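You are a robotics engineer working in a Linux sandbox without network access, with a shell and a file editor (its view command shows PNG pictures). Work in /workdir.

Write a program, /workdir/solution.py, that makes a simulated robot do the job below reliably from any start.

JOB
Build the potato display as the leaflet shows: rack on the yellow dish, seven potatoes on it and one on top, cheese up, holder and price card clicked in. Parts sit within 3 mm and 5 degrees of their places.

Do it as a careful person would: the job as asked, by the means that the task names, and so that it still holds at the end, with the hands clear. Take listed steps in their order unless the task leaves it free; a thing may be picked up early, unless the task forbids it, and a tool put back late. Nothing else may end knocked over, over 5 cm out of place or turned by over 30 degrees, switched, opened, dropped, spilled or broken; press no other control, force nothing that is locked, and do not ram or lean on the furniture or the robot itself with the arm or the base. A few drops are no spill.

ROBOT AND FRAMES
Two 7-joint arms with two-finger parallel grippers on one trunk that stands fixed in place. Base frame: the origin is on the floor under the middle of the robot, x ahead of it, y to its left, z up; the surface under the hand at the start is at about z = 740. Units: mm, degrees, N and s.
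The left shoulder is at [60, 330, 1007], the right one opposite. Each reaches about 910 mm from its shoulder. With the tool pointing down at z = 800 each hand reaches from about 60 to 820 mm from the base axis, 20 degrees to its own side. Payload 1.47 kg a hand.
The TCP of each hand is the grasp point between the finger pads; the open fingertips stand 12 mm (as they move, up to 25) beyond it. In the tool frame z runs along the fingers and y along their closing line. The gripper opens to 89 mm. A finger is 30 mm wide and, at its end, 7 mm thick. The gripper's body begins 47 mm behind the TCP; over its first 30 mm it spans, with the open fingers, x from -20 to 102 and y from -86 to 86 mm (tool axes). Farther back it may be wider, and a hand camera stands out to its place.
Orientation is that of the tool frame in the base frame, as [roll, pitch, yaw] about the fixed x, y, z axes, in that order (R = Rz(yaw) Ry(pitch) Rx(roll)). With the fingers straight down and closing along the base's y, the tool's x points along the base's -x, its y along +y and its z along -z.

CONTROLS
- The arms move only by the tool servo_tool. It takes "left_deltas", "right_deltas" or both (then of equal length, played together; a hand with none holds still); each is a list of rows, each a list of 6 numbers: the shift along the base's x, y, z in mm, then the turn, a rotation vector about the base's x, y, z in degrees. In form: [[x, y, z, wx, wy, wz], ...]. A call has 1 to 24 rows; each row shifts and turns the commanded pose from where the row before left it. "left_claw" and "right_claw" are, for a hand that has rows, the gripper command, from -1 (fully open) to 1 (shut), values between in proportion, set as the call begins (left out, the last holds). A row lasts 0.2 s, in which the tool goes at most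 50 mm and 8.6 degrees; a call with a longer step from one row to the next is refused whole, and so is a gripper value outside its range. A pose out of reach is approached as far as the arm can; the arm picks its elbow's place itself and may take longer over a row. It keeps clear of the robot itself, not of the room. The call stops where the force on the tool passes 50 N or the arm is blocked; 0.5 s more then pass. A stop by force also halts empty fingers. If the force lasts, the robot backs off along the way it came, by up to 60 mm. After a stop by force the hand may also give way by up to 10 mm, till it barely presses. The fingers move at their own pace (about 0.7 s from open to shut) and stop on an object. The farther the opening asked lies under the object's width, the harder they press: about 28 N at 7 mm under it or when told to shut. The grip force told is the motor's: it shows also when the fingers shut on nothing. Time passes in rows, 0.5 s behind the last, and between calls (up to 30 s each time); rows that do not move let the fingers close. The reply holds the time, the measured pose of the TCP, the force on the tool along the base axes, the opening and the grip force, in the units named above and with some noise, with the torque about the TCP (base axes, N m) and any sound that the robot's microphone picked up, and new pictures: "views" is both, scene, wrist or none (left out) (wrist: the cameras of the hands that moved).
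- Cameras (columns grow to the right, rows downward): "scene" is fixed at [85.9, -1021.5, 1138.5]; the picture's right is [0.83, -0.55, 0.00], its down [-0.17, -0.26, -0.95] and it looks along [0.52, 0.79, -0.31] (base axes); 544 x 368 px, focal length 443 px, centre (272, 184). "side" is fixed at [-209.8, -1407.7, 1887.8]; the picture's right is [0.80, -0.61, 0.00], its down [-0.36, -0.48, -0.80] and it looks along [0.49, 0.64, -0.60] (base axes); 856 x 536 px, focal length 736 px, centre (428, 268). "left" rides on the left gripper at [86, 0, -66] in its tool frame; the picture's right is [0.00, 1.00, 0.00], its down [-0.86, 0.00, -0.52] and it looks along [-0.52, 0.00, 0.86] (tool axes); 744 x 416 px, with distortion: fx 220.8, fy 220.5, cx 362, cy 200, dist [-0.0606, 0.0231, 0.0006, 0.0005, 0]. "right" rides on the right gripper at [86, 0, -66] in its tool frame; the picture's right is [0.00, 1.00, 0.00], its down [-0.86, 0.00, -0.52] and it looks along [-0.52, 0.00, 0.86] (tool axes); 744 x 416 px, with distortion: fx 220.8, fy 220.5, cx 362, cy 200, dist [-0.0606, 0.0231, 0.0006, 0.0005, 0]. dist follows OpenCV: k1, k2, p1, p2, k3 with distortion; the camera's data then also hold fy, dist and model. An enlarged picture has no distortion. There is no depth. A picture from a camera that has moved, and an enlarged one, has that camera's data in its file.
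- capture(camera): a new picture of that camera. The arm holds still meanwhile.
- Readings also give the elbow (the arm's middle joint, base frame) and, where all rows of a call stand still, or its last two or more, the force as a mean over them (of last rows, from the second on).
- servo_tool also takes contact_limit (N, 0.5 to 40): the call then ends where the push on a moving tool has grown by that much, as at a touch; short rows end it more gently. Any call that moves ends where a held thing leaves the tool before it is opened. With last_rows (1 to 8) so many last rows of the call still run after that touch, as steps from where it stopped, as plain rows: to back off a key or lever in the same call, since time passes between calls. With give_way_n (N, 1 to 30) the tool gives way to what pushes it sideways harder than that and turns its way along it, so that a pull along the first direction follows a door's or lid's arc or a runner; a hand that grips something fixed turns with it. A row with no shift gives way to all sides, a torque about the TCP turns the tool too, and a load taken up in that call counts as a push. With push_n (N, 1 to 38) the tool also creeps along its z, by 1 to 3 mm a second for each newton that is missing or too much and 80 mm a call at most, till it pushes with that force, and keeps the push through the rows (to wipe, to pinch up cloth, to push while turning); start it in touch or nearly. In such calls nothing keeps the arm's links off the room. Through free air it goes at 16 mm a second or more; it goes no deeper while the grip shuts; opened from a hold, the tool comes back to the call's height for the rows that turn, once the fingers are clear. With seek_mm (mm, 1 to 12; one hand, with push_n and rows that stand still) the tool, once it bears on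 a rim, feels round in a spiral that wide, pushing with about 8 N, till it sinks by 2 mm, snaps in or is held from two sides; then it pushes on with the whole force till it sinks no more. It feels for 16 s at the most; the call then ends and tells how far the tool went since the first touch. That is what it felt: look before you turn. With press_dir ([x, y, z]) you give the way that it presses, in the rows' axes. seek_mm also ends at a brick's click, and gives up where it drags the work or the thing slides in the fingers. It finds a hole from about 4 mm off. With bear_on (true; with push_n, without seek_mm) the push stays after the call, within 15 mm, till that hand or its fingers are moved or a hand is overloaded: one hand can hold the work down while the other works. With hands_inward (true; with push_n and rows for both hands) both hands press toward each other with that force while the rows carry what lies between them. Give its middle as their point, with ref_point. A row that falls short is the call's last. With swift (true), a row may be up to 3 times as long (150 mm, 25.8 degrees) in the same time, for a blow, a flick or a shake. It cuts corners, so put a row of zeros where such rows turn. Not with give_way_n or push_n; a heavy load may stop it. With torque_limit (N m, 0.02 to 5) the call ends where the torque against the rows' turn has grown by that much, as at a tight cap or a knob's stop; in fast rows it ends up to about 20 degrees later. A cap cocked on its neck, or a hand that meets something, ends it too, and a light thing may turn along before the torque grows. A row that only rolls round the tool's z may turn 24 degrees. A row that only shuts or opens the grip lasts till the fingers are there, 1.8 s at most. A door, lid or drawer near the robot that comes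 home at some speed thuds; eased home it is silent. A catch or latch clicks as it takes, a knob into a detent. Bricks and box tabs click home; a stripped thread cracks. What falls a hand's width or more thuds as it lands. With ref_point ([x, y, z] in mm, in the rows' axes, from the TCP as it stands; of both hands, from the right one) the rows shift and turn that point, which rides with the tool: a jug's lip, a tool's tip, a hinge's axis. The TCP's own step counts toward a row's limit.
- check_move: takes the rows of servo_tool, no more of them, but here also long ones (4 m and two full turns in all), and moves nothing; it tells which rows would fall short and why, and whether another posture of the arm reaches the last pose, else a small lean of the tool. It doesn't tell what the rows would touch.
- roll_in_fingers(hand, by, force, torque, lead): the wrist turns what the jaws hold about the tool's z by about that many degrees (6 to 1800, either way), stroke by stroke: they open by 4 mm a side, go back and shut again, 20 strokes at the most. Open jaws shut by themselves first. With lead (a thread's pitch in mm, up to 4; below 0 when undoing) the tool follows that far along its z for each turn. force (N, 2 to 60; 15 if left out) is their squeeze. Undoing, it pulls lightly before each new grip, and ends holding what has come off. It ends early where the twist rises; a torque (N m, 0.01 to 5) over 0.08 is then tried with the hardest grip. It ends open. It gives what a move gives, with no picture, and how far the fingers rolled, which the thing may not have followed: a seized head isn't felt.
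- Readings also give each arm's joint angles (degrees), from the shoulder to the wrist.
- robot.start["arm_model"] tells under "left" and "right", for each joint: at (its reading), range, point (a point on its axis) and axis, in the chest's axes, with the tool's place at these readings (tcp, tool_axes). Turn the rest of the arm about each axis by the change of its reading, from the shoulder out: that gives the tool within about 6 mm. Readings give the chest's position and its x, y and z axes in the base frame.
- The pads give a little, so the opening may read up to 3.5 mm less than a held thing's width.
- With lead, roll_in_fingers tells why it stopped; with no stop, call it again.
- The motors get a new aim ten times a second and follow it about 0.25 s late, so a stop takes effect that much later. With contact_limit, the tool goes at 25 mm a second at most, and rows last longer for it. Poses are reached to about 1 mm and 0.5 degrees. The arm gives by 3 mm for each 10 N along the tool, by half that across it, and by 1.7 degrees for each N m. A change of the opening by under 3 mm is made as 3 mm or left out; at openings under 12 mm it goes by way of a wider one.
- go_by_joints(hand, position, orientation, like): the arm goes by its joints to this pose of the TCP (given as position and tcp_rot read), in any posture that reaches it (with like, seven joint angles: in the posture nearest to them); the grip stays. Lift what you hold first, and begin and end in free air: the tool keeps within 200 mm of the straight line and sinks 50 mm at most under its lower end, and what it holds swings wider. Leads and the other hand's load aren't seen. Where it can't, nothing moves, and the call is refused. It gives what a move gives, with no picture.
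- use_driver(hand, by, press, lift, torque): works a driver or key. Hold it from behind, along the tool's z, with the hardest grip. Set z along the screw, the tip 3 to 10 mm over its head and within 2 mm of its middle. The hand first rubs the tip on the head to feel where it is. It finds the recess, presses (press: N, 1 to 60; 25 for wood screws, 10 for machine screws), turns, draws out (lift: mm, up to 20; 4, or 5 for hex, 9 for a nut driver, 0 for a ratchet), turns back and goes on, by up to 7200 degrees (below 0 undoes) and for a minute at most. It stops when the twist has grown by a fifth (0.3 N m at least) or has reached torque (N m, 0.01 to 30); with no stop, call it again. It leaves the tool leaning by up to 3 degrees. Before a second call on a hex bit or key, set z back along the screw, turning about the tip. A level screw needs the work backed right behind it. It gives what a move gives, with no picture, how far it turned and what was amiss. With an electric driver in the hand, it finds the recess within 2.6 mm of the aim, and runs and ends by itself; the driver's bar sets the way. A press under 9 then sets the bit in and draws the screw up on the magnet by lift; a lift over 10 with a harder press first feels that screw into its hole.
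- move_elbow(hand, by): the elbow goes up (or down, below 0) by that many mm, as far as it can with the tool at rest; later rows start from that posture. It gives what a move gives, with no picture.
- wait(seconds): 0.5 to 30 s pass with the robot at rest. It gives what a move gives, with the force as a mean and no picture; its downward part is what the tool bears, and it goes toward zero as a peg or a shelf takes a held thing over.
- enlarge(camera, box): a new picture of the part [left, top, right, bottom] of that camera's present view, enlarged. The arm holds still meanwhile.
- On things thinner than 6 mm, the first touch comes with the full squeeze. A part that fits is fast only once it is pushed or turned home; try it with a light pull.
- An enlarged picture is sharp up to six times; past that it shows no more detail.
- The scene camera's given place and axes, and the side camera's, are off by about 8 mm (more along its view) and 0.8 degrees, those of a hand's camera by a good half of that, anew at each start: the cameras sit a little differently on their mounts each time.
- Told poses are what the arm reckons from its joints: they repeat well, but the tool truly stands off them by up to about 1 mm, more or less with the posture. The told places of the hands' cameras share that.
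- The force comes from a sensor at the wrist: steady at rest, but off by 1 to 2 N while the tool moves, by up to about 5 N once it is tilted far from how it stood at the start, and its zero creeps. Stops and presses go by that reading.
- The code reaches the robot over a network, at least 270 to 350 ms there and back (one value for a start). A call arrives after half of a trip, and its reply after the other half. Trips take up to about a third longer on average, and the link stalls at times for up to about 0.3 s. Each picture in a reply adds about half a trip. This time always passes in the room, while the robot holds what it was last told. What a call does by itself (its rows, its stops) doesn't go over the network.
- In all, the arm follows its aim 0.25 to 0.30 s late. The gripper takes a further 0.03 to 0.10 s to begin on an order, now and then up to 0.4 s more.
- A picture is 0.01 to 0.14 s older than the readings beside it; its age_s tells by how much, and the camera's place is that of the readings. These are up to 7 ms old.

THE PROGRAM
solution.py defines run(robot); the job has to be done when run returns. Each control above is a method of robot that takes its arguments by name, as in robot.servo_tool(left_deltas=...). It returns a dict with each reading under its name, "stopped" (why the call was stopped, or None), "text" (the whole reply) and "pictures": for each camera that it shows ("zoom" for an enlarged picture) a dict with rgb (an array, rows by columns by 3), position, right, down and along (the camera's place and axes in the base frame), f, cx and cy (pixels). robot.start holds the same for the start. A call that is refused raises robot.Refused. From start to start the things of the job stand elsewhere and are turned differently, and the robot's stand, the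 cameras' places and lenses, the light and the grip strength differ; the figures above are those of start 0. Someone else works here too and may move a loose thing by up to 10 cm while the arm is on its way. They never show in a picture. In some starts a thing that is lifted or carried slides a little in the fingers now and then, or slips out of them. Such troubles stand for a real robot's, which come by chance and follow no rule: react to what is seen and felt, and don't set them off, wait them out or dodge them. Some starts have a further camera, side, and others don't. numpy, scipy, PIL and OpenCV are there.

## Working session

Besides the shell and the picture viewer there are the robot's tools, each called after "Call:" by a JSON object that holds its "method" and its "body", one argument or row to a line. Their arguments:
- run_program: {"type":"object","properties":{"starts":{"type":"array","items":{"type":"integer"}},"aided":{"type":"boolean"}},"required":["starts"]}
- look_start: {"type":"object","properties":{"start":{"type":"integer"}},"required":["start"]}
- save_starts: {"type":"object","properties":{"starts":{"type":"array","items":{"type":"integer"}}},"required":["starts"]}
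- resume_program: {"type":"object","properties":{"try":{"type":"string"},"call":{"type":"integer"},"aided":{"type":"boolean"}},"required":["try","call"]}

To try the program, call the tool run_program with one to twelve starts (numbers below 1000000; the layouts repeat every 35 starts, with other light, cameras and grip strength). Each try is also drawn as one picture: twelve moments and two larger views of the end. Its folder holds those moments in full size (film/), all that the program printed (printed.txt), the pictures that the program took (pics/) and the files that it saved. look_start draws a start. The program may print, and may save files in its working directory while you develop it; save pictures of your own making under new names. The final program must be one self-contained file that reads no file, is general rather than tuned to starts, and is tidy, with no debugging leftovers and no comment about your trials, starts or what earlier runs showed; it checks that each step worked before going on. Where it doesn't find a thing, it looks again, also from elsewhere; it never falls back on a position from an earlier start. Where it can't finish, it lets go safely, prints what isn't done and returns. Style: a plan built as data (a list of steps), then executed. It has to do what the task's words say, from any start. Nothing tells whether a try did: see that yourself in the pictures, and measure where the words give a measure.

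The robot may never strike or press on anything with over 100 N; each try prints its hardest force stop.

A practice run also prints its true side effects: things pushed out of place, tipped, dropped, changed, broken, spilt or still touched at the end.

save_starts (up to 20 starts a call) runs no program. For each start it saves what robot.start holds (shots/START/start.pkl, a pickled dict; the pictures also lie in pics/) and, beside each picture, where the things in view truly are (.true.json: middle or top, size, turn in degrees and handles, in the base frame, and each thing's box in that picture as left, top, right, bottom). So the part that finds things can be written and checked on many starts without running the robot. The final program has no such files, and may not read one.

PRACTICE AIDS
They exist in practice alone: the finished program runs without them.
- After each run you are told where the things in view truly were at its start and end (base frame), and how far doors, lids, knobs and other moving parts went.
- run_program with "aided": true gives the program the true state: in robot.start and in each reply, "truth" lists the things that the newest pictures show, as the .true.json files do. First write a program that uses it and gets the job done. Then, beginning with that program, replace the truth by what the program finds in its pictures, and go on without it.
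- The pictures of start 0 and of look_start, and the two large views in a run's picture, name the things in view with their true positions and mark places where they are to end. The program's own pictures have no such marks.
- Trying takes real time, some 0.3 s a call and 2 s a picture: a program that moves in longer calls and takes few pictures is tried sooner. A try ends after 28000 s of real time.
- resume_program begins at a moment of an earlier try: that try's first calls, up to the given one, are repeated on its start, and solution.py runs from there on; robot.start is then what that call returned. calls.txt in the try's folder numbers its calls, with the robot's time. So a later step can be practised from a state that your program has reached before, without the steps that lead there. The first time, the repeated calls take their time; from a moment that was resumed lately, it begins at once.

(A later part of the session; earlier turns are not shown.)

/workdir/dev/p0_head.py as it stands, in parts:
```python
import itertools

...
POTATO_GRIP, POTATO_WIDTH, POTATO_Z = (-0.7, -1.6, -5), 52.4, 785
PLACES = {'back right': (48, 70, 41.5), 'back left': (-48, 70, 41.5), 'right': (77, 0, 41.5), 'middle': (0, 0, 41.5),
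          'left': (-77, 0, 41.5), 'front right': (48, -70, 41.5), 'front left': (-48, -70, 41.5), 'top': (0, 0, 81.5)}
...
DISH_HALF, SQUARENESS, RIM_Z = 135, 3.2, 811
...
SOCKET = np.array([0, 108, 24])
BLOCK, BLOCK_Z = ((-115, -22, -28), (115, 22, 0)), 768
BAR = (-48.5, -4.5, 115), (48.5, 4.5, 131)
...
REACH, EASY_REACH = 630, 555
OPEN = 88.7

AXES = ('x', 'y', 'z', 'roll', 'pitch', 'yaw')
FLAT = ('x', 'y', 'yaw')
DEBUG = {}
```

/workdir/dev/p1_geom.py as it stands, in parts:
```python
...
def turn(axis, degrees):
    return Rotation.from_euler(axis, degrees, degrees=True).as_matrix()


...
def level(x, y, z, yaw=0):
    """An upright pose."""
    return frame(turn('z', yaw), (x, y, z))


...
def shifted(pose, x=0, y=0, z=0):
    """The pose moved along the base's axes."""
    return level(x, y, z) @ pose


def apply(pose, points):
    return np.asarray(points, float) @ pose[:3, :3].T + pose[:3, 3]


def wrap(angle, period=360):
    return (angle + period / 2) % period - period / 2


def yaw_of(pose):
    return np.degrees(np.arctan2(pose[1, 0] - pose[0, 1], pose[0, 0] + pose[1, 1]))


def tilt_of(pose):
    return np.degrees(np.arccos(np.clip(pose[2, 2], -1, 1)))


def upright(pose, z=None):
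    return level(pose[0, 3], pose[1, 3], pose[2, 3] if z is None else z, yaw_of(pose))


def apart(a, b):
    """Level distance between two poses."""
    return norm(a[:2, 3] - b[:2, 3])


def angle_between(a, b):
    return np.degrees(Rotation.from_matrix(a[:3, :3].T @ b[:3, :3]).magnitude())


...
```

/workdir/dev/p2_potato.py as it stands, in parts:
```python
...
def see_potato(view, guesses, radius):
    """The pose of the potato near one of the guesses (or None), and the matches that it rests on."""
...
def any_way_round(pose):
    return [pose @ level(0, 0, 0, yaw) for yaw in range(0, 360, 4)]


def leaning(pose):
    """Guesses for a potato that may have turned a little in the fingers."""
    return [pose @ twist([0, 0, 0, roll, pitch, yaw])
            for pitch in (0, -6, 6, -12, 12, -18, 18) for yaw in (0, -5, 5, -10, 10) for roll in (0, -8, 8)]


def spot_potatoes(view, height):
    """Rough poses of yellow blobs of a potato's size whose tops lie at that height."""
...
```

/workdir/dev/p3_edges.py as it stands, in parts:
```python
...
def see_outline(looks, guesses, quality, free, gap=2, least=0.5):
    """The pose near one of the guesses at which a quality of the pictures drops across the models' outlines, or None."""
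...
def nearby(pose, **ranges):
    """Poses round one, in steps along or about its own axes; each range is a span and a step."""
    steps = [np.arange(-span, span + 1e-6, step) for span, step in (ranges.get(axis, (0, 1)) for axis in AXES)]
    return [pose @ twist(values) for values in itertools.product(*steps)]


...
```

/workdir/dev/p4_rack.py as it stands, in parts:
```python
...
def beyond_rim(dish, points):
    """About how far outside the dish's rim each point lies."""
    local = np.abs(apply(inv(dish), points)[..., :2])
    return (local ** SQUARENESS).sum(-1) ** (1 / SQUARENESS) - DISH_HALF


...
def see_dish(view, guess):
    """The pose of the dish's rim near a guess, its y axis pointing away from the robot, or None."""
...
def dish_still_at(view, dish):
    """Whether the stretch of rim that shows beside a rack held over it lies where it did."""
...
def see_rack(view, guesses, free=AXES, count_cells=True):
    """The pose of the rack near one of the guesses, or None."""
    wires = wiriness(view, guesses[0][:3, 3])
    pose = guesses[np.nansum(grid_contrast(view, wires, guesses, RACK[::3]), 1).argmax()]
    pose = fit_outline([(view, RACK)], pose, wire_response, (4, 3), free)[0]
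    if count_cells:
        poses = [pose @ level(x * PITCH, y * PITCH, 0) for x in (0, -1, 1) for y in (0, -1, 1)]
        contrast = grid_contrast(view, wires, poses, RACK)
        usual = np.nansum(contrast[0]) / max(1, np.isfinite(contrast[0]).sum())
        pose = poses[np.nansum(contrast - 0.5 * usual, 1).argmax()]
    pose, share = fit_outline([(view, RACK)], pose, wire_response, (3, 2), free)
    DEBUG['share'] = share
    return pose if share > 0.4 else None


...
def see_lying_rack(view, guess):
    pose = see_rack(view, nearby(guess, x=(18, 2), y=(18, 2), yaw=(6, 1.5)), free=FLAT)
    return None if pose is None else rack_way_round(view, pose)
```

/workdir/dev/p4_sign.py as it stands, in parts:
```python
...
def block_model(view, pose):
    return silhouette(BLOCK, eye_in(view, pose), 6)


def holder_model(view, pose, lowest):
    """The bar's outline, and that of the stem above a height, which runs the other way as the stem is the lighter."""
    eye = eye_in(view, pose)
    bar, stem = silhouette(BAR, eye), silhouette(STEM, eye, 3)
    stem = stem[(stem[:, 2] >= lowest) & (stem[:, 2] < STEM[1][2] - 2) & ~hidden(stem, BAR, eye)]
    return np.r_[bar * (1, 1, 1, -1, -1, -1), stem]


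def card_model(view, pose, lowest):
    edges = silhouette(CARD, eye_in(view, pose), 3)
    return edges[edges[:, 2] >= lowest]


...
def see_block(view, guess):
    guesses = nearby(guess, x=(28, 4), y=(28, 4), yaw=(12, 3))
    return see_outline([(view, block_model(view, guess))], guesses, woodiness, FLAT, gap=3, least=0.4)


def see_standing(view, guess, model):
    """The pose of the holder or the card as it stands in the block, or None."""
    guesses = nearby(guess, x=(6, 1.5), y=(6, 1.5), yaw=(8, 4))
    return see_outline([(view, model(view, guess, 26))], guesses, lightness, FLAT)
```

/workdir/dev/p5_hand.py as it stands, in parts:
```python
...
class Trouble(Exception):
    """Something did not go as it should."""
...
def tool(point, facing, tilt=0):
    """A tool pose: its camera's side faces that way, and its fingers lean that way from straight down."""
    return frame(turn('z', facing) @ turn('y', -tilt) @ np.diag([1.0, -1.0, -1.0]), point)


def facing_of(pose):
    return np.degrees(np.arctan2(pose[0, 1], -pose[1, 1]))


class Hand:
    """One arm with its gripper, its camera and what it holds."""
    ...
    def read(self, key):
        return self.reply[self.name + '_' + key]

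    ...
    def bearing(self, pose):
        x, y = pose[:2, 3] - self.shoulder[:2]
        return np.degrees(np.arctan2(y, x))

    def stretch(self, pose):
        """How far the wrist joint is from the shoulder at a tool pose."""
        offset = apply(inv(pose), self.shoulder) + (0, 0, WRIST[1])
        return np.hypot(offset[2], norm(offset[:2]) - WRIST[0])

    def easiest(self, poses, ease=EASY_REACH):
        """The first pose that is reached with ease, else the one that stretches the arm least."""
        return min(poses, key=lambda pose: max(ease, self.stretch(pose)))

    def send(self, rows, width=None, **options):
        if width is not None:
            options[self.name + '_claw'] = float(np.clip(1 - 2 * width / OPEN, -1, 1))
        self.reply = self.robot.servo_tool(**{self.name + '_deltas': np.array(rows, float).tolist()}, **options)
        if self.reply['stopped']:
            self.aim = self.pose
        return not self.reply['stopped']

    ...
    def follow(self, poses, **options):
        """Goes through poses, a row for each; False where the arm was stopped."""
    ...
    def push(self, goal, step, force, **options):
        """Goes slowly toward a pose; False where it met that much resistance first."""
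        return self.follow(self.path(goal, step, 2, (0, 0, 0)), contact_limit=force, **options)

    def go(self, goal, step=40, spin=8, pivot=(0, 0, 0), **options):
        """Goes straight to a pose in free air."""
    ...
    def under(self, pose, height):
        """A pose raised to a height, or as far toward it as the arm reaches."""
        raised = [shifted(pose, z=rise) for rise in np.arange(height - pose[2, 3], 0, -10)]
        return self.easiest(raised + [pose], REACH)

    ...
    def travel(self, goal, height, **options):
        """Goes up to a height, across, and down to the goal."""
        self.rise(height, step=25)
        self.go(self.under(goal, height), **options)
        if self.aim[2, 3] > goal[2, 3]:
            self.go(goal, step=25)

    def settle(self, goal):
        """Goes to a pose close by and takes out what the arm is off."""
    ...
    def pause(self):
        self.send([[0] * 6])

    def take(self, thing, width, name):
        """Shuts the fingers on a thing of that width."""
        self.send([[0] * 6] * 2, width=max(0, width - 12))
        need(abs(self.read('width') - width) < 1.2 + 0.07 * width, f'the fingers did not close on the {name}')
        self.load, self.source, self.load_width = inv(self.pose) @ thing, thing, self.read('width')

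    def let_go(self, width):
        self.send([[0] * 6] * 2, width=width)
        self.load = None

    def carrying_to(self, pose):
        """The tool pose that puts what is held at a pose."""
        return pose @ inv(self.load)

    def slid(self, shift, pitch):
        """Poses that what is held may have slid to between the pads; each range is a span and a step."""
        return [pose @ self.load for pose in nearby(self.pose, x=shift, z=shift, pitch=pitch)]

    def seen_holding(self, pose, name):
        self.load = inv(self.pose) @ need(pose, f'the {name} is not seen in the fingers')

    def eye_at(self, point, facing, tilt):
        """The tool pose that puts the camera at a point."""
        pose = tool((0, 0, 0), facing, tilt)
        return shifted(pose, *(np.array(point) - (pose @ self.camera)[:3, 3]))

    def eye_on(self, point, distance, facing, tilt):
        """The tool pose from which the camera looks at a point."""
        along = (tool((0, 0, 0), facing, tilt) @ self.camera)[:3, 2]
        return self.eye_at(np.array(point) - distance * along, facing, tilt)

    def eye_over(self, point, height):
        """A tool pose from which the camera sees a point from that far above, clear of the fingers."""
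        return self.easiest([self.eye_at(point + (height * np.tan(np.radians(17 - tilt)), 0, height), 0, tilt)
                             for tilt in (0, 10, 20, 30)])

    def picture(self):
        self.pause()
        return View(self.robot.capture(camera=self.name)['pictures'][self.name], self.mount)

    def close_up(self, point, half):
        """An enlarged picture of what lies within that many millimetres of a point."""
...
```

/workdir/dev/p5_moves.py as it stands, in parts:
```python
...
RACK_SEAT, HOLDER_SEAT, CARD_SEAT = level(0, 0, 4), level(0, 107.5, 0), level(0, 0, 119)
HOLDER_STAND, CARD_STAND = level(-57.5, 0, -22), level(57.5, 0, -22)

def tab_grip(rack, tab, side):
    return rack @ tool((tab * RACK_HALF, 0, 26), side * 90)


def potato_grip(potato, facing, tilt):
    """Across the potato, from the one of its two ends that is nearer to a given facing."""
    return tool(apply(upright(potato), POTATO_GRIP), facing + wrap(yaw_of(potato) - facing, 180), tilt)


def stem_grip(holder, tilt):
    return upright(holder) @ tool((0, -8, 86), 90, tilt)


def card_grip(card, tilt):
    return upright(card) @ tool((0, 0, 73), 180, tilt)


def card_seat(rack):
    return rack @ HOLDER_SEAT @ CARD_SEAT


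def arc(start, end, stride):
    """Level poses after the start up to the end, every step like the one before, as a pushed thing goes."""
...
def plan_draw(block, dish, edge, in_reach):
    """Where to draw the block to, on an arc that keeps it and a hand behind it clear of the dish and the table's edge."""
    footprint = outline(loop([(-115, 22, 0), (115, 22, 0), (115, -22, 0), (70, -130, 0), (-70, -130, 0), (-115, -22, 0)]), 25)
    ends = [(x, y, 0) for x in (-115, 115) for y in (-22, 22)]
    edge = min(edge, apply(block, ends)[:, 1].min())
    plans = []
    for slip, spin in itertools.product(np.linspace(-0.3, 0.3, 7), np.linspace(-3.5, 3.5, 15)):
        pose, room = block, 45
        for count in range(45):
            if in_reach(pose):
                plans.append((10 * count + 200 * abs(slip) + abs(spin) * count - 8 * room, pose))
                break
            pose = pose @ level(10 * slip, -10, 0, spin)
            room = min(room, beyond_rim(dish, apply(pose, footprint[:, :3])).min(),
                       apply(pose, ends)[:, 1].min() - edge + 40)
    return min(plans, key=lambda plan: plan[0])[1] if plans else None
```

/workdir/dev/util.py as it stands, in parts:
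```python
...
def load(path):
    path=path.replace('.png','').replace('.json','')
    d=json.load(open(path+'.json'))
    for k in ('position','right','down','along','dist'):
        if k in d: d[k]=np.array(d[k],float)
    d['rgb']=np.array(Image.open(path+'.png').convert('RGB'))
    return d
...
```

```bash
cd /workdir/dev; sed -i 's/(70, -130, 0), (-70, -130, 0)/(70, -110, 0), (-70, -110, 0)/' p5_moves.py
cat > p6_job.py <<'EOF'


# ---------------------------------------------------------------- the job

class Job:
    """What is known of the table, and for each step of the plan a way to do it and a way to check it."""

    def __init__(self, robot):
        self.left, self.right = Hand(robot, 'left'), Hand(robot, 'right')
        self.height = 935
        self.dish = self.rack = self.block = self.holder = self.found = None
        self.dish_home = self.block_home = self.block_goal = self.table_edge = None
        self.calibrated, self.begun, self.refuted, self.vacated = set(), set(), [], []
        self.back_row = -np.inf
        self.attempt = 0

    def close_enough(self, pose, place, shift, angle):
        """Whether a part sits on its place; the bounds widen a little with each attempt."""
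        slack = 1 + 0.2 * min(self.attempt, 4)
        return pose is not None and apart(pose, place) < shift * slack and angle_between(pose, place) < angle * slack

    def park(self, hand):
        if apart(hand.aim, PARKING[hand.name]) > 5:
            hand.travel(PARKING[hand.name], self.height)

    # ---- looking for things

    def candidates(self, known, spot, farthest):
        """Where a thing was last seen, and then where wide pictures from several viewpoints suggest that it is."""
        if known is not None:
            yield known
        for eye, tilt in VIEWPOINTS:
            self.park(self.left)
            self.right.travel(self.right.eye_at(eye, 0, tilt), self.height)
            yield from [pose for pose in spot(self.right.picture()) if 330 < pose[0, 3] < farthest][:2]

    def overhead(self, pose, height, half):
        self.park(self.left)
        self.right.travel(self.right.eye_over(pose[:3, 3], height), self.height)
        return self.right.close_up(pose[:3, 3], half)

    def find_dish(self):
        """Measures the dish from above and returns the picture."""
        for guess in self.candidates(self.dish, spot_dish, 820):
            for _ in range(3):
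                view = self.overhead(guess, 310, 165)
                dish = see_dish(view, guess)
                if dish is None:
                    break
                if apart(dish, guess) < 12:
                    self.dish = dish
                    return view
                guess = dish
        raise Trouble('the dish is not to be seen')

    def find_rack_on_dish(self):
        view = self.find_dish()
        rack = see_rack(view, nearby(self.dish @ RACK_SEAT, x=(12, 2), y=(12, 2), yaw=(6, 1.5)))
        if rack is not None and rack[2, 3] > RIM_Z - 15:
            self.rack = rack
            return rack
        return None

    def find_rack_on_table(self):
        for guess in self.candidates(None, spot_rack, 820):
            rack = see_lying_rack(self.overhead(guess, 330, 185), guess)
            if rack is not None:
                self.table_edge = self.table_edge or rack[1, 3] - 140
                return rack
        raise Trouble('the rack is not to be seen')

    def find_block(self):
        """Measures the block from above and returns the picture."""
        for guess in self.candidates(self.block, spot_block, 990):
            self.park(self.left)
            self.right.travel(self.right.eye_over(guess[:3, 3] - (45, 0, 0), 330), self.height)
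            view = self.right.close_up(shifted(guess, z=35)[:3, 3], 135)
            block = see_block(view, guess)
            if block is not None:
                self.block = block
                return view
        raise Trouble('the block is not to be seen')

    def potato_near(self, hand, guess, radius=30):
        return see_potato(hand.close_up(guess[:3, 3], radius + 20), any_way_round(guess), radius)[0]

    def loose_potato(self):
        """The potato off the rack that is handiest for the right hand, and the yellow things seen with it."""
        def rank(pose):
            return pose[1, 3] < -100 if self.dish is None else pose[1, 3] < self.dish[1, 3], apart(pose, self.right_shoulder)

        for hand, eye, tilt in [(self.left, eye, 31) for eye in LOOKOUTS] + [(self.right, *v) for v in VIEWPOINTS]:
            self.park(self.left if hand is self.right else self.right)
            hand.travel(hand.eye_at(eye, 0, tilt), self.height)
            blobs = [pose for pose in spot_potatoes(hand.picture(), POTATO_Z)
                     if 330 < pose[0, 3] < 800 and norm(pose[:2, 3] - eye[:2]) < 400
                     and (self.dish is None or beyond_rim(self.dish, pose[:3, 3]) > 15)]
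            for blob in sorted(blobs, key=rank):
                if all(apart(blob, other) > 15 for other in self.refuted):
                    potato = self.potato_near(hand, blob)
                    if potato is not None and potato[2, 3] < POTATO_Z + 30:
                        return potato, blobs
                    self.refuted.append(blob)
            self.refuted = []
        raise Trouble('no loose potato is to be seen')

    @property
    def right_shoulder(self):
        return level(*self.right.shoulder)

    # ---- the cameras

    def camera_known(self, name):
        return name in self.calibrated

    def calibrate(self, name):
        """Finds how a hand's camera sits on its mount by looking at one potato from five sides."""
        potato = self.loose_potato()[0]
        hand, other = (self.left, self.right) if name == 'left' else (self.right, self.left)
        self.park(other)
        potato, sightings = upright(potato, POTATO_Z), []
        for facing, tilt, distance, side in CALIBRATION_VIEWS:
            pose = hand.eye_on(potato[:3, 3], distance, hand.bearing(potato) / 2 + facing, tilt) @ level(0, side, 0)
            if hand.stretch(pose) < REACH:
                hand.travel(pose, 900 if sightings else self.height)
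                view = hand.close_up(potato[:3, 3], 55)
                seen, points, pixels = see_potato(view, any_way_round(potato), 35)
                if seen is not None:
                    potato = upright(seen, POTATO_Z)
                    sightings.append((view, points, pixels))
        need(len(sightings) >= 4, 'the potato was not seen from enough sides')
        mount, _, misfit = solve_mount(sightings, potato)
        need(misfit < 0.3, 'the pictures of the potato disagree')
        hand.mount = mount
        self.calibrated.add(name)

    # ---- the dish and the rack

    def card_tilts(self, rack):
        """The tilts of the hand with which it can bring the card to the holder of a rack."""
        seat = shifted(card_seat(rack), z=22)
        return [tilt for tilt in (25, 35, 45, 55) if self.right.stretch(card_grip(seat, tilt)) <= REACH + 3]

    def within_reach(self, dish):
        rack = dish @ RACK_SEAT
        hovers = [shifted(potato_grip(rack @ level(*place), 90, 0), z=45) for place in PLACES.values()]
        return bool(self.card_tilts(rack)) and all(self.right.stretch(hover) <= REACH + 8 for hover in hovers)

    def dish_in_reach(self):
        self.find_dish()
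        return self.within_reach(self.dish)

    def draw_dish(self):
        """Hooks two fingertips into the dish and draws it toward the robot."""
        hand, dish = self.right, self.dish
        self.dish_home = dish if self.dish_home is None else self.dish_home
        way = next((way for way in range(0, 200, 2) if self.within_reach(dish @ level(0, 3 - way, 0))), None)
        hook = dish @ tool((0, -90, -14), 90)
        hand.travel(shifted(hook, z=45), self.height, width=50)
        need(hand.push(hook, 5, 8), 'the fingers met the dish on their way in')
        need(hand.push(dish @ tool((0, -HOOK_REACH - need(way, 'the dish is too far off'), -14), 90), 5, 25), 'the dish sticks')
        self.dish = dish @ level(0, -way, 0)
        hand.go(self.dish @ tool((0, -90, -14), 90), step=10)
        hand.rise(self.height, width=OPEN)

    def rack_sits(self):
        self.found = self.find_rack_on_dish() if 'rack' in self.begun else None
        return self.close_enough(self.found, self.dish @ RACK_SEAT, 1.0, 1.0) and self.found[2, 3] < self.dish[2, 3] + 6.5

    def choose_tab(self, rack, seat):
        """The tab and the side to hold the rack by, so that the arm is at ease at both ends of the way."""
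        def strain(choice):
            grips = [shifted(tab_grip(pose, *choice), z=40) for pose in (rack, seat)]
            return sum(max(0, self.right.stretch(grip) - 600) * 3 + 0.05 * self.right.stretch(grip)
                       + max(0, abs(wrap(self.right.bearing(grip) - facing_of(grip))) - 130) for grip in grips)

        return sorted(itertools.product((1, -1), (1, -1)), key=strain)[self.attempt // 3 % 2]

    def set_rack(self):
        hand, seat = self.right, self.dish @ RACK_SEAT
        if not hand.holds:
            rack = self.find_rack_on_table() if self.found is None else self.found
            grip = tab_grip(rack, *self.choose_tab(rack, seat))
            hand.travel(shifted(grip, z=40), self.height, width=30)
            again = see_rack(hand.picture(), nearby(rack, x=(4, 2), y=(4, 2)), FLAT, count_cells=False)
            need(again is not None and apart(again, rack) < 3, 'the rack is not where it was')
            need(hand.push(grip, 5, 8), 'the fingers met the rack on their way down')
            hand.take(rack, 2, 'rack')
            self.begun.add('rack')
        centre = hand.load[:3, 3]
        if apart(hand.source, seat) > 30:
            hand.rise(self.height, step=20)
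            hand.go(hand.under(hand.carrying_to(seat), self.height), step=30, spin=7, pivot=centre)
        hand.go(shifted(hand.carrying_to(seat), z=32), step=15, pivot=centre)
        for rise in (12, 3):
            view = hand.picture()
            need(dish_still_at(view, self.dish), 'the dish is not where it was')
            hand.seen_holding(see_rack(view, hand.slid((6, 1.5), (10, 1.25)), count_cells=False), 'rack')
            hand.settle(shifted(hand.carrying_to(seat), z=rise))
        hand.push(shifted(hand.carrying_to(seat), z=-1.5), 1, 6)
        hand.let_go(30)
        hand.rise(self.height, step=20)
        hand.let_go(OPEN)

    # ---- the potatoes

    def place(self, name):
        return upright(self.rack) @ level(*PLACES[name])

    def potato_sits(self, name):
        self.found = None
        if name in self.begun and not self.right.holds:
            need(self.find_rack_on_dish(), 'the rack is not seen on the dish')
            potato = self.potato_near(self.right, self.place(name))
            if potato is not None and (name != 'top' or potato[2, 3] > self.place(name)[2, 3] - 15):
                self.found = potato
        return self.close_enough(self.found, self.place(name), 1.5, 2.5)

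    def grip_for(self, hand, potato):
        facing = hand.bearing(potato)
        if hand is self.right:
            return potato_grip(potato, facing + 180 * (potato[0, 3] > self.back_row and potato[2, 3] < RIM_Z), 0)
        tilts = (20, 30) if potato[0, 3] > self.back_row else (0, 20, 30)
        return hand.easiest([potato_grip(potato, facing, tilt) for tilt in tilts])

    def take_potato(self, hand, potato):
        self.park(self.left if hand is self.right else self.right)
        hand.travel(shifted(self.grip_for(hand, potato), z=45), self.height, width=65)
        seen = need(self.potato_near(hand, potato, 22), 'the potato is not where it was')
        grip = potato_grip(seen, facing_of(hand.aim), 180 - tilt_of(hand.aim))
        hand.settle(shifted(grip, z=25))
        need(hand.push(grip, 5, 8), 'the fingers met something on their way down')
        hand.take(seen, POTATO_WIDTH, 'potato')

    def measure_potato(self, hand):
        expected = hand.pose @ hand.load
        hand.seen_holding(see_potato(hand.close_up(expected[:3, 3], 38), leaning(expected), 14)[0], 'potato')

    def set_down(self, hand, place):
        hand.settle(shifted(hand.carrying_to(place), z=4))
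        hand.push(shifted(hand.carrying_to(place), z=-1.5), 1.5, 3)
        hand.let_go(62)
        hand.go(shifted(hand.aim, z=45), step=15)

    def fetch_potato(self):
        """Takes a loose potato in the right hand; the left one first brings it over where the right does not reach."""
        potato, blobs = self.loose_potato()
        if not self.vacated:
            self.back_row = max(blob[0, 3] for blob in blobs if apart(blob, potato) < 290) - 50
        if self.right.stretch(shifted(self.grip_for(self.right, potato), z=45)) > REACH - 15:
            spots = [spot for spot in self.vacated + [shifted(self.dish, x=-170, y=200)]
                     if all(apart(spot, blob) > 70 for blob in blobs) and beyond_rim(self.dish, spot[:3, 3]) > 60]
            spot = need(spots[0] if spots else None, 'there is no free spot that both hands reach')
            self.take_potato(self.left, potato)
            potato = level(spot[0, 3], spot[1, 3], self.left.source[2, 3], yaw_of(potato) - wrap(yaw_of(potato), 180))
            self.left.travel(shifted(self.left.carrying_to(potato), z=50), 860, step=30)
            self.measure_potato(self.left)
            self.set_down(self.left, potato)
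        self.take_potato(self.right, potato)
        self.vacated.append(self.right.source)

    def set_potato(self, name):
        hand = self.right
        if not hand.holds:
            if self.found is None:
                self.fetch_potato()
            else:
                self.take_potato(hand, self.found)
        self.begun.add(name)
        hand.travel(shifted(hand.carrying_to(self.place(name)), z=45), self.height - 20, step=30)
        rack = see_rack(hand.picture(), nearby(self.rack, x=(4, 2), y=(4, 2)), count_cells=False)
        need(rack is not None and apart(rack, self.rack) < 3 and angle_between(rack, self.rack) < 2, 'the rack is not where it was')
        self.rack = rack
        self.measure_potato(hand)
        self.set_down(hand, self.place(name))

    # ---- the block

    def card_tilt(self, card):
        """The tilt that serves best for taking a card and for setting it in, and how far it stretches the arm to take it."""
        return min((self.right.stretch(shifted(card_grip(card, tilt), z=50)), tilt) for tilt in self.card_tilts(self.rack) or [55])[::-1]

    def handy(self, block, margin=0):
        holder = shifted(stem_grip(block @ HOLDER_STAND, 30), z=50)
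        return max(self.card_tilt(block @ CARD_STAND)[1], self.right.stretch(holder)) <= REACH - margin

    def block_in_reach(self):
        self.found = self.find_block()
        return self.handy(self.block)

    def take_holder(self, view, tilts):
        hand = self.right
        holder = need(see_standing(view, self.block @ HOLDER_STAND, holder_model), 'the holder is not seen in the block')
        grip = hand.easiest([stem_grip(holder, tilt) for tilt in tilts], REACH - 10)
        hand.travel(holder @ level(0, -32, 12) @ inv(holder) @ grip, self.height, width=44)
        guesses = nearby(holder, x=(9, 1.5), y=(9, 1.5))
        view = hand.picture()
        seen = see_outline([(view, holder_model(view, holder, 26))], guesses, lightness, FLAT, least=0.4)
        need(seen is not None and apart(seen, holder) < 6, 'the holder is not where it was')
        need(hand.push(grip, 5, 8), 'the fingers met something on their way to the holder')
        hand.take(holder, 12, 'holder')

    def leave_holder(self):
        hand = self.right
        away = upright(hand.aim @ hand.load)[:3, :3] @ (0, -28, 14)
        hand.let_go(36)
        hand.go(shifted(hand.aim, *away), step=10)
        hand.rise(self.height, step=25)
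        hand.let_go(OPEN)

    def draw_block(self):
        """Draws the block nearer by the holder's stem, in two pulls where the first needs a flat hand."""
        hand, block = self.right, self.block
        self.take_holder(self.found, (30, 45, 60))
        self.block_home = block if self.block_home is None else self.block_home
        goal = plan_draw(self.block_home, self.dish, self.table_edge, lambda pose: self.handy(pose, 12))
        way = arc(block, need(goal, 'there is no room to draw the block nearer'), 8)
        if tilt_of(hand.aim) < 145:
            near = [hand.stretch(stem_grip(pose @ HOLDER_STAND, 30)) < 590 for pose in way] + [True]
            way = way[:near.index(True) + 1]
        grip = inv(block) @ hand.aim
        moved = hand.follow([pose @ grip for pose in way], contact_limit=15)
        self.block = upright(hand.aim @ inv(grip), BLOCK_Z)
        self.leave_holder()
        need(moved, 'the block sticks')

    def shove(self, thing, home, face, height, tilts, width):
        """Pushes a thing away to its home with two fingertips that bear on its near side."""
        hand = self.right
        poses = [thing @ level(0, -14, 0), thing] + arc(thing, home, 6)
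        first, last = (min(tilts, key=lambda tilt: max(REACH - 15, hand.stretch(pose @ tool((0, -face, height), 90, tilt))))
                       for pose in (poses[0], home))
        way = [pose @ tool((0, -face, height), 90, tilt)
               for pose, tilt in zip(poses, np.linspace(first, max(first, last), len(poses)))]
        hand.travel(shifted(way[0], z=45), self.height, width=width)
        need(hand.push(way[0], 5, 6), 'the fingers met something on their way down')
        hand.follow(way[1:], contact_limit=30)
        hand.go(shifted(hand.aim, *home[:3, :3] @ (0, -15, 10)), step=10)
        hand.rise(self.height, width=OPEN)

    def block_back(self):
        if self.block_home is None:
            return True
        self.find_block()
        return apart(self.block, self.block_home) < 25 + 5 * self.attempt and angle_between(self.block, self.block_home) < 20

    def return_block(self):
        self.shove(self.block, self.block_home, 40, -6, (10, 20, 30, 40, 50), OPEN)
        self.block = self.block_home

    def dish_back(self):
        return self.dish_home is None or (self.find_dish() and apart(self.dish, self.dish_home) < 35)

    def return_dish(self):
        self.shove(self.dish, self.dish_home, DISH_HALF + 16, -6, (30,), 60)
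        self.dish = self.dish_home

    # ---- the holder and the card

    def click_in(self, measure, depth, force, name):
        """Lines what is held up over its mouth by the cameras, and pushes it home."""
        hand = self.right
        for attempt in range(4):
            for _ in range(4):
                seat = measure()
                hover = shifted(hand.carrying_to(seat), z=depth + 6)
                lined_up = apart(hand.pose @ hand.load, seat) < 0.6 and angle_between(hand.pose, hover) < 0.8
                hand.settle(hover)
                if lined_up:
                    break
            goal = hand.carrying_to(seat)
            hand.push(shifted(goal, z=-5), 1.5, force)
            if attempt > 0 and hand.pose[2, 3] > goal[2, 3] + 4 and hand.holds:
                hand.send([[0] * 6] * 2, push_n=force, seek_mm=4, press_dir=[0, 0, -1])
                hand.aim = hand.pose
            if 'snap' in hand.reply['text'] or hand.pose[2, 3] < goal[2, 3] + 1:
                return
            need(hand.holds, f'the {name} has left the fingers')
            hand.go(shifted(hand.aim, z=hover[2, 3] + 3 - hand.aim[2, 3]), step=5)
        raise Trouble(f'the {name} does not click in')

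    def holder_seat(self):
        return upright(self.rack) @ HOLDER_SEAT

    def holder_sits(self):
        if 'holder' not in self.begun or self.right.holds:
            return False
        need(self.find_rack_on_dish(), 'the rack is not seen on the dish')
        seat = self.holder_seat()
        view = self.right.close_up(apply(seat, (0, 0, 80)), 70)
        self.holder = see_outline([(view, holder_model(view, seat, 45))], nearby(seat, x=(4, 2), y=(4, 2), z=(12, 3)),
                                  lightness, AXES)
        return self.close_enough(self.holder, seat, 2.5, 4) and self.holder[2, 3] < seat[2, 3] + 3

    def measure_holder(self):
        hand = self.right
        wide = hand.picture()
        rack = see_rack(wide, nearby(self.rack, x=(4, 2), y=(4, 2)), count_cells=False)
        need(rack is not None and apart(rack, self.rack) < 3, 'the rack is not where it was')
        self.rack, expected = rack, hand.pose @ hand.load
        looks = [(view, holder_model(view, expected, 0)) for view in (wide, hand.close_up(expected[:3, 3], 40))]
        hand.seen_holding(see_outline(looks, hand.slid((6, 2), (12, 1)), lightness, AXES, least=0.4), 'holder')
        return self.holder_seat()

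    def set_holder(self):
        hand = self.right
        if not hand.holds:
            need(self.find_rack_on_dish(), 'the rack is not seen on the dish')
            self.take_holder(self.find_block(), (30,))
            hand.go(shifted(hand.aim, z=35), step=8)
        self.begun.add('holder')
        hand.travel(shifted(hand.carrying_to(self.holder_seat()), z=45), 985, step=30)
        self.click_in(self.measure_holder, SOCKET[2], 16, 'holder')
        self.height = 990
        self.leave_holder()

    def watch_sign(self):
        """A picture of the holder's bar and the card from the left hand."""
        bar = apply(self.holder, (0, 0, 150))
        toward = np.degrees(np.arctan2(*(bar - self.left.shoulder)[1::-1]))
        eyes = [self.left.eye_at(bar - turn('z', toward) @ (back, 0, -130), toward + 180, -15) for back in range(280, 520, 20)]
        pose = self.left.easiest(eyes, REACH - 30)
        if apart(self.left.aim, pose) > 10:
            self.left.travel(pose, self.height)
        return self.left.close_up(bar, 75)

    def bar_in(self, view, free):
        bar = holder_model(view, self.holder, 95)
        return need(see_outline([(view, bar)], nearby(self.holder, x=(6, 1.5), z=(6, 1.5)), lightness, free, least=0.4),
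                    'the holder is not where it was')

    def measure_card(self):
        """Measures the card against the bar in one picture, so that what the left arm is off drops out."""
        hand = self.right
        hand.pause()
        view, expected = self.watch_sign(), hand.pose @ hand.load
        bar = self.bar_in(view, ('x', 'z', 'pitch'))
        edges = card_model(view, expected, 0)
        card = see_outline([(view, edges[edges[:, 2] < 55])], hand.slid((8, 2), (12, 1.5)), lightness, ('x', 'z', 'pitch'))
        hand.seen_holding(None if card is None else self.holder @ inv(bar) @ card, 'card')
        return self.holder @ CARD_SEAT

    def card_sits(self):
        if 'card' not in self.begun or self.right.holds:
            return False
        view = self.watch_sign()
        seat = self.bar_in(view, ('x', 'z', 'pitch')) @ CARD_SEAT
        card = see_outline([(view, card_model(view, seat, 14))], nearby(seat, x=(4, 2), z=(12, 2)), lightness, ('x', 'z', 'pitch'))
        self.found = card
        return self.close_enough(card, seat, 2.5, 3) and card[2, 3] < seat[2, 3] + 2

    def set_card(self):
        hand = self.right
        if not hand.holds:
            view = self.find_block()
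            card = need(see_standing(view, self.block @ CARD_STAND, card_model), 'the card is not seen in the block')
            grip = card_grip(card, self.card_tilt(card)[0])
            hand.travel(shifted(grip, z=35), self.height, width=24)
            view = hand.picture()
            block = see_outline([(view, block_model(view, self.block))], nearby(self.block, x=(9, 3), y=(9, 3)), woodiness, FLAT, 3, 0.3)
            need(block is not None and apart(block, self.block) < 5, 'the block is not where it was')
            hand.settle(shifted(grip, z=25))
            need(hand.push(grip, 5, 4), 'the fingers met the card on their way down')
            hand.take(card, 2, 'card')
            hand.go(shifted(hand.aim, z=45), step=8)
        self.begun.add('card')
        above = shifted(self.holder @ CARD_SEAT, z=30)
        if apart(hand.aim @ hand.load, above) > 60:
            hand.go(hand.carrying_to(above @ level(150, 0, 0)), step=30)
        hand.go(hand.carrying_to(above), step=20)
        self.click_in(self.measure_card, BAR[1][2] - CARD_SEAT[2, 3], 10, 'card')
        self.height = 1045
        hand.let_go(30)
        hand.go(shifted(hand.aim, *self.holder[:3, :3] @ (50, -5, 40)), step=15)
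        hand.let_go(OPEN)

    # ---- ending a step

    def hands_clear(self):
        return all(not hand.holds and apart(hand.aim, PARKING[hand.name]) < 5 for hand in (self.left, self.right))

    def clear_hands(self):
        self.recover()
        self.park(self.left)
        self.park(self.right)

    def recover(self, for_good=False):
        """Puts what is held back where it was taken, and raises both hands."""
        for hand in (self.left, self.right):
            hand.pause()
            hand.aim = hand.pose
            if hand.holds:
                source = hand.carrying_to(hand.source)
                hand.travel(shifted(source, z=40), self.height)
                hand.push(shifted(source, z=-1), 3, 5)
                if for_good or hand.pose[2, 3] < source[2, 3] + 5:
                    hand.let_go(hand.load_width + 14)
            elif hand.load is not None or hand.read('width') < 10:
                hand.let_go(hand.read('width') + 20)
            if hand.aim[2, 3] < self.height:
                hand.go(hand.aim @ level(0, 0, -30), step=10)
                hand.rise(self.height)
            if not hand.holds:
                hand.let_go(OPEN)
EOF
cat > p7_plan.py <<'EOF'


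# ---------------------------------------------------------------- the plan

Step = collections.namedtuple('Step', 'name check action details tidying', defaults=((), False))

LOWER_PLACES = [name for name in PLACES if name != 'top']
PLAN = [
    *(Step(f'{name} camera calibrated', Job.camera_known, Job.calibrate, (name,)) for name in ('left', 'right')),
    Step('dish within reach', Job.dish_in_reach, Job.draw_dish),
    Step('rack on the dish', Job.rack_sits, Job.set_rack),
    *(Step(f'{name} potato on the rack', Job.potato_sits, Job.set_potato, (name,)) for name in LOWER_PLACES),
    *(Step(f'{name} potato still in place', Job.potato_sits, Job.set_potato, (name,)) for name in LOWER_PLACES[:-1]),
    Step('potato on top', Job.potato_sits, Job.set_potato, ('top',)),
    Step('block within reach', Job.block_in_reach, Job.draw_block),
    Step('holder clicked in', Job.holder_sits, Job.set_holder),
    Step('price card clicked in', Job.card_sits, Job.set_card),
    Step('block back in its place', Job.block_back, Job.return_block, tidying=True),
    Step('dish back in its place', Job.dish_back, Job.return_dish, tidying=True),
    Step('hands clear', Job.hands_clear, Job.clear_hands, tidying=True),
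]


def carry_out(job, step, troubles):
    """Acts and checks until a step has worked or its attempts are spent."""
    for attempt in range(ATTEMPTS + 1):
        job.attempt = max(0, attempt - 1)
        try:
            if step.check(job, *step.details):
                return True
            if attempt < ATTEMPTS:
                step.action(job, *step.details)
        except troubles as trouble:
            print(f'{step.name}: {trouble}')
            with contextlib.suppress(*troubles):
                job.recover()
    with contextlib.suppress(*troubles):
        job.recover(for_good=True)
    return False


def run(robot):
    job, troubles, undone = Job(robot), (Trouble, robot.Refused), []
    for step in PLAN:
        if (undone and not step.tidying) or not carry_out(job, step, troubles):
            undone.append(step.name)
    print('Not done: ' + '; '.join(undone) if undone else 'The potato display is built.')
EOF
python3 - <<'EOF'
s=open('/workdir/dev/p0_head.py').read()
s=s.replace("import itertools","import collections\nimport contextlib\nimport itertools")
s=s.replace("OPEN = 88.7\n","""OPEN = 88.7
HOOK_REACH = 112
ATTEMPTS = 6
VIEWPOINTS = [((600, -380, 1220), 26), ((680, -400, 1200), 15), ((580, -540, 1160), 10), ((620, -200, 1200), 20)]
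LOOKOUTS = [(540, 150, 1130), (600, 60, 1100), (480, 260, 1130)]
CALIBRATION_VIEWS = [(-80, 0, 150, 0), (0, 20, 190, 90), (0, 20, 280, 0), (0, 20, 190, -90), (80, 0, 150, 0)]
""")
open('/workdir/dev/p0_head.py','w').write(s)
s=open('/workdir/dev/p5_moves.py').read()
s=s.replace("\n\n\ndef tab_grip","\nPARKING = {'left': tool((400, 400, 1050), 0, 10), 'right': tool((460, -380, 1050), 0, 10)}\n\n\ndef tab_grip",1)
open('/workdir/dev/p5_moves.py','w').write(s)
s=open('/workdir/dev/p4_rack.py').read()
s=s.replace("share > 0.4 else","share > 0.3 else")
open('/workdir/dev/p4_rack.py','w').write(s)
EOF
cat > dbg.py <<'EOF'


# ======== debugging hooks
import json as _json, functools as _ft, traceback as _tb, time as _time
from PIL import Image as _Image
np.set_printoptions(suppress=True, linewidth=200, precision=1)
TAG = ['x']
_count = [0]
TRUTH = {}
_log = open('log.txt', 'w')
def log(*a):
    print(*a, file=_log, flush=True)


class Spy:
    def __init__(self, robot):
        self.__dict__['r'] = robot
        self.__dict__['hands'] = {}
        self.__dict__['n'] = [0]

    def __getattr__(self, k):
        v = getattr(self.r, k)
        if not callable(v) or k == 'Refused':
            return v

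        def call(**kw):
            out = v(**kw)
            self.n[0] += 1
            TRUTH['clock'], TRUTH['n'] = out.get('clock', TRUTH.get('clock')), self.n[0]
            if out.get('truth'):
                TRUTH['last'] = out['truth']
            for name, p in (out.get('pictures') or {}).items():
                cam = kw.get('camera', name)
                _count[0] += 1
                f = '%03d_%s_%s%s' % (_count[0], TAG[-1], cam[0], 'z' if name == 'zoom' else 'w')
                TRUTH['pic'] = f
                _Image.fromarray(p['rgb']).save(f + '.png', compress_level=1)
                d = {a: (b.tolist() if hasattr(b, 'tolist') else b) for a, b in p.items() if a != 'rgb'}
                d['truth'] = out.get('truth')
                for n, h in self.hands.items():
                    d['h_' + n] = dict(tcp=h.read('position'), rot=h.read('tcp_rot'), width=h.read('width'), mount=h.mount.tolist(), load=None if h.load is None else h.load.tolist())
                d['cam'] = cam
                d['job'] = {a: getattr(JOB[0], a).tolist() for a in ('dish', 'rack', 'block', 'holder') if getattr(JOB[0], a, None) is not None}
                _json.dump(d, open(f + '.json', 'w'))
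            if k == 'servo_tool':
                notes = [l for l in out['text'].split('\n') if 'joints allow' not in l and not l.startswith(('left_', 'right_', 'chest', 'clock'))]
                n = 'left' if 'left_deltas' in kw else 'right'
                q = np.round(out[n + '_joint angles']).astype(int).tolist()
                if abs(q[4]) > 110 or q[5] < 6 or abs(q[6]) > 172:
                    if TRUTH.get('q') != q: notes.append('WRIST')
                    TRUTH['q'] = q
                if notes:
                    log('    ! #%d %s %.0fs %s' % (self.n[0], TAG[-1], out['clock'], n[0]), out[n + '_position'], out[n + '_contact_force'], out[n + '_width'], q, ' | '.join(notes)[:170])
            return out
        return call


def true(name, near=None):
    T = [t for t in TRUTH.get('last', []) if t['name'] == name]
    if near is not None:
        T.sort(key=lambda t: norm(np.array(t['centre']) - near[:3] + (0, 0, 20)))
    return T[0] if T else None


def brief(t):
    return '' if t is None else 'T(%d %d %d yaw %d tilt %d)' % (*t['centre'], t['yaw'], t['tilt'])


def show(P):
    return 'None' if P is None else '(%.1f %.1f %.1f yaw %.1f tilt %.1f)' % (*P[:3, 3], yaw_of(P), tilt_of(P))


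def six(M):
    return np.round(np.r_[M[:3, 3], Rotation.from_matrix(M[:3, :3]).as_rotvec(degrees=True)], 1).tolist()


def _tagged(name, f):
    @_ft.wraps(f)
    def g(*a, **k):
        TAG.append(name)
        try:
            return f(*a, **k)
        finally:
            TAG.pop()
    return g


for _n in ('find_dish', 'find_rack_on_table', 'find_block', 'loose_potato', 'take_potato', 'measure_potato', 'take_holder', 'measure_holder', 'measure_card', 'recover', 'click_in'):
    setattr(Job, _n, _tagged(_n.replace('_', ''), getattr(Job, _n)))


def _told(name, thing):
    f = globals()[name]
    def g(*a, **k):
        DEBUG['share'] = -1
        r = f(*a, **k)
        P = r[0] if isinstance(r, tuple) else r
        extra = (0 if r[1] is None else len(r[1])) if isinstance(r, tuple) else '%.2f' % DEBUG['share']
        if name == 'see_outline' and TAG[-1] in ('finddish', 'findblock'): return r
        log('   ', TRUTH.get('pic'), name, show(P), extra, brief(true(thing, None if P is None else P[:3, 3])) if thing else '')
        return r
    globals()[name] = g


for _n, _t in (('see_potato', 'cheese potato'), ('see_dish', 'square yellow dish'), ('see_rack', 'potato rack'), ('see_block', 'slotted block'), ('see_outline', None)):
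    _told(_n, _t)

_sm = solve_mount
def solve_mount(*a):
    r = _sm(*a); log('    mount', six(r[0]), show(r[1]), '%.2f' % r[2]); return r

_sh = Hand.seen_holding
def _seen(self, pose, name):
    before = self.load
    _sh(self, pose, name)
    log('    in hand', name, six(inv(before) @ self.load))
Hand.seen_holding = _seen

_ce = Job.close_enough
def _close(self, pose, place, *a):
    r = _ce(self, pose, place, *a)
    if pose is not None: log('    OFF', TAG[-1], six(inv(place) @ pose), r)
    return r
Job.close_enough = _close

_need = need
def need(value, complaint):
    try:
        return _need(value, complaint)
    except Trouble:
        log('  TROUBLE #%d' % TRUTH.get('n', 0), TAG, complaint)
        raise

JOB = [None]
_init = Job.__init__
def _new(self, robot):
    _init(self, robot); JOB[0] = self; robot.hands.update(left=self.left, right=self.right)
Job.__init__ = _new


def _step(s):
    def act(*a):
        log('ACT', s.name, '#%d %.0fs' % (TRUTH.get('n', 0), TRUTH.get('clock', 0)))
        return s.action(*a)
    def check(*a):
        r = s.check(*a)
        if r: log('DONE', s.name, '#%d %.0fs' % (TRUTH.get('n', 0), TRUTH.get('clock', 0)))
        return r
    return s._replace(check=_tagged(s.check.__name__.replace('_', ''), check), action=_tagged(s.action.__name__.replace('_', ''), act))
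PLAN = [_step(s) for s in PLAN]

_run = run
def run(robot):
    t = _time.time()
    try:
        _run(Spy(robot))
    except Exception:
        log(_tb.format_exc()); raise
    log('real %.0f s' % (_time.time() - t))
EOF
cat > mk.sh <<'EOF'
#!/bin/sh
cd /workdir/dev
ORDER="p0_head.py p1_geom.py p2_potato.py p3_calib.py p3_edges.py p4_rack.py p4_sign.py p5_hand.py p5_moves.py p6_job.py p7_plan.py"
cat $ORDER "$@" > ../solution.py
python3 -m pyflakes ../solution.py 2>/dev/null | head; python3 -c "import ast;ast.parse(open('../solution.py').read())"; wc -l ../solution.py
EOF
chmod +x mk.sh; ./mk.sh dbg.py; python3 -c "from lib import *"
```

```text
1533 ../solution.py
```

Call:
{"method": "run_program", "body": {
  "starts": [0],
  "aided": true
}}

```text
start 0: the program ran to its end; ended at 981 s after 634 calls; force stops 0; side effects: none; picture: runs/011_start0/film.png
truly, at the start (base frame, mm): square yellow dish middle [575.0, -186.0, 776.0], turned -93.0 degrees; potato rack middle [471.0, -529.0, 765.0], turned -11.0 degrees; cheese potato middle [476.0, 61.0, 764.0], turned -179.0 degrees; cheese potato middle [479.0, 146.0, 764.0], turned 174.0 degrees; cheese potato middle [480.0, 229.0, 764.0], turned -1.0 degrees; cheese potato middle [574.0, 57.0, 764.0], turned 178.0 degrees; cheese potato middle [575.0, 140.0, 764.0], turned -6.0 degrees; cheese potato middle [580.0, 229.0, 764.0], turned -177.0 degrees; cheese potato middle [670.0, 50.0, 764.0], turned 2.0 degrees; cheese potato middle [675.0, 139.0, 764.0], turned 176.0 degrees; card holder middle [769.0, -467.0, 811.0], turned -55.0 degrees; cheese potato price card middle [836.0, -561.0, 781.0], turned -55.0 degrees; dark baking tray middle [576.0, 141.0, 746.0], turned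 -92.0 degrees; uncapped kale pouch middle [557.0, 400.0, 806.0], turned -87.0 degrees; uncapped kale pouch middle [627.0, 400.0, 806.0], turned -92.0 degrees; uncapped kale pouch middle [697.0, 400.0, 806.0], turned -89.0 degrees
truly, at the end (base frame, mm): square yellow dish middle [575.0, -186.0, 776.0], turned -93.0 degrees; potato rack middle [575.0, -187.0, 820.0], turned -93.0 degrees; cheese potato middle [641.0, -237.0, 835.0], turned -93.0 degrees; cheese potato middle [646.0, -142.0, 835.0], turned -93.0 degrees; cheese potato middle [577.0, -108.0, 835.0], turned -93.0 degrees; cheese potato middle [569.0, -262.0, 835.0], turned -93.0 degrees; cheese potato middle [573.0, -186.0, 835.0], turned -93.0 degrees; cheese potato middle [580.0, 229.0, 764.0], turned -177.0 degrees; cheese potato middle [476.0, 61.0, 764.0], turned -1.0 degrees; cheese potato middle [675.0, 139.0, 764.0], turned 176.0 degrees; card holder middle [769.0, -467.0, 811.0], turned -55.0 degrees; cheese potato price card middle [836.0, -561.0, 781.0], turned -55.0 degrees; uncapped kale pouch middle [557.0, 400.0, 806.0], turned -87.0 degrees; uncapped carrot pouch middle [557.0, 520.0, 806.0], turned -93.0 degrees; uncapped kale pouch middle [627.0, 400.0, 806.0], turned -92.0 degrees; uncapped carrot pouch middle [627.0, 520.0, 806.0], turned -88.0 degrees
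truly, parts that move: pizza box inner wall turns from 90 (shut) to 0 (open) degrees: 0 at the start, 0 to 0 on the way, 0 at the end; pizza box wall top turns from 90 (shut) to 0 (open) degrees: -0 at the start, -0 to -0 on the way, -0 at the end; pizza box right front ear turns from 90 (shut) to 0 (open) degrees: -0 at the start, -0 to -0 on the way, -0 at the end
front right potato on the rack: the rack is not where it was
front right potato on the rack: the rack is not where it was
front right potato on the rack: the rack is not where it was
front right potato on the rack: the rack is not where it was
front right potato on the rack: the rack is not where it was
front right potato on the rack: the rack is not where it was
Not done: front right potato on the rack; front left potato on the rack; back right potato still in place; back left potato still in place; right potato still in place; middle potato still in place; left potato still in place; front right potato still in place; potato on top; block within reach; holder clicked in; price card clicked in
```

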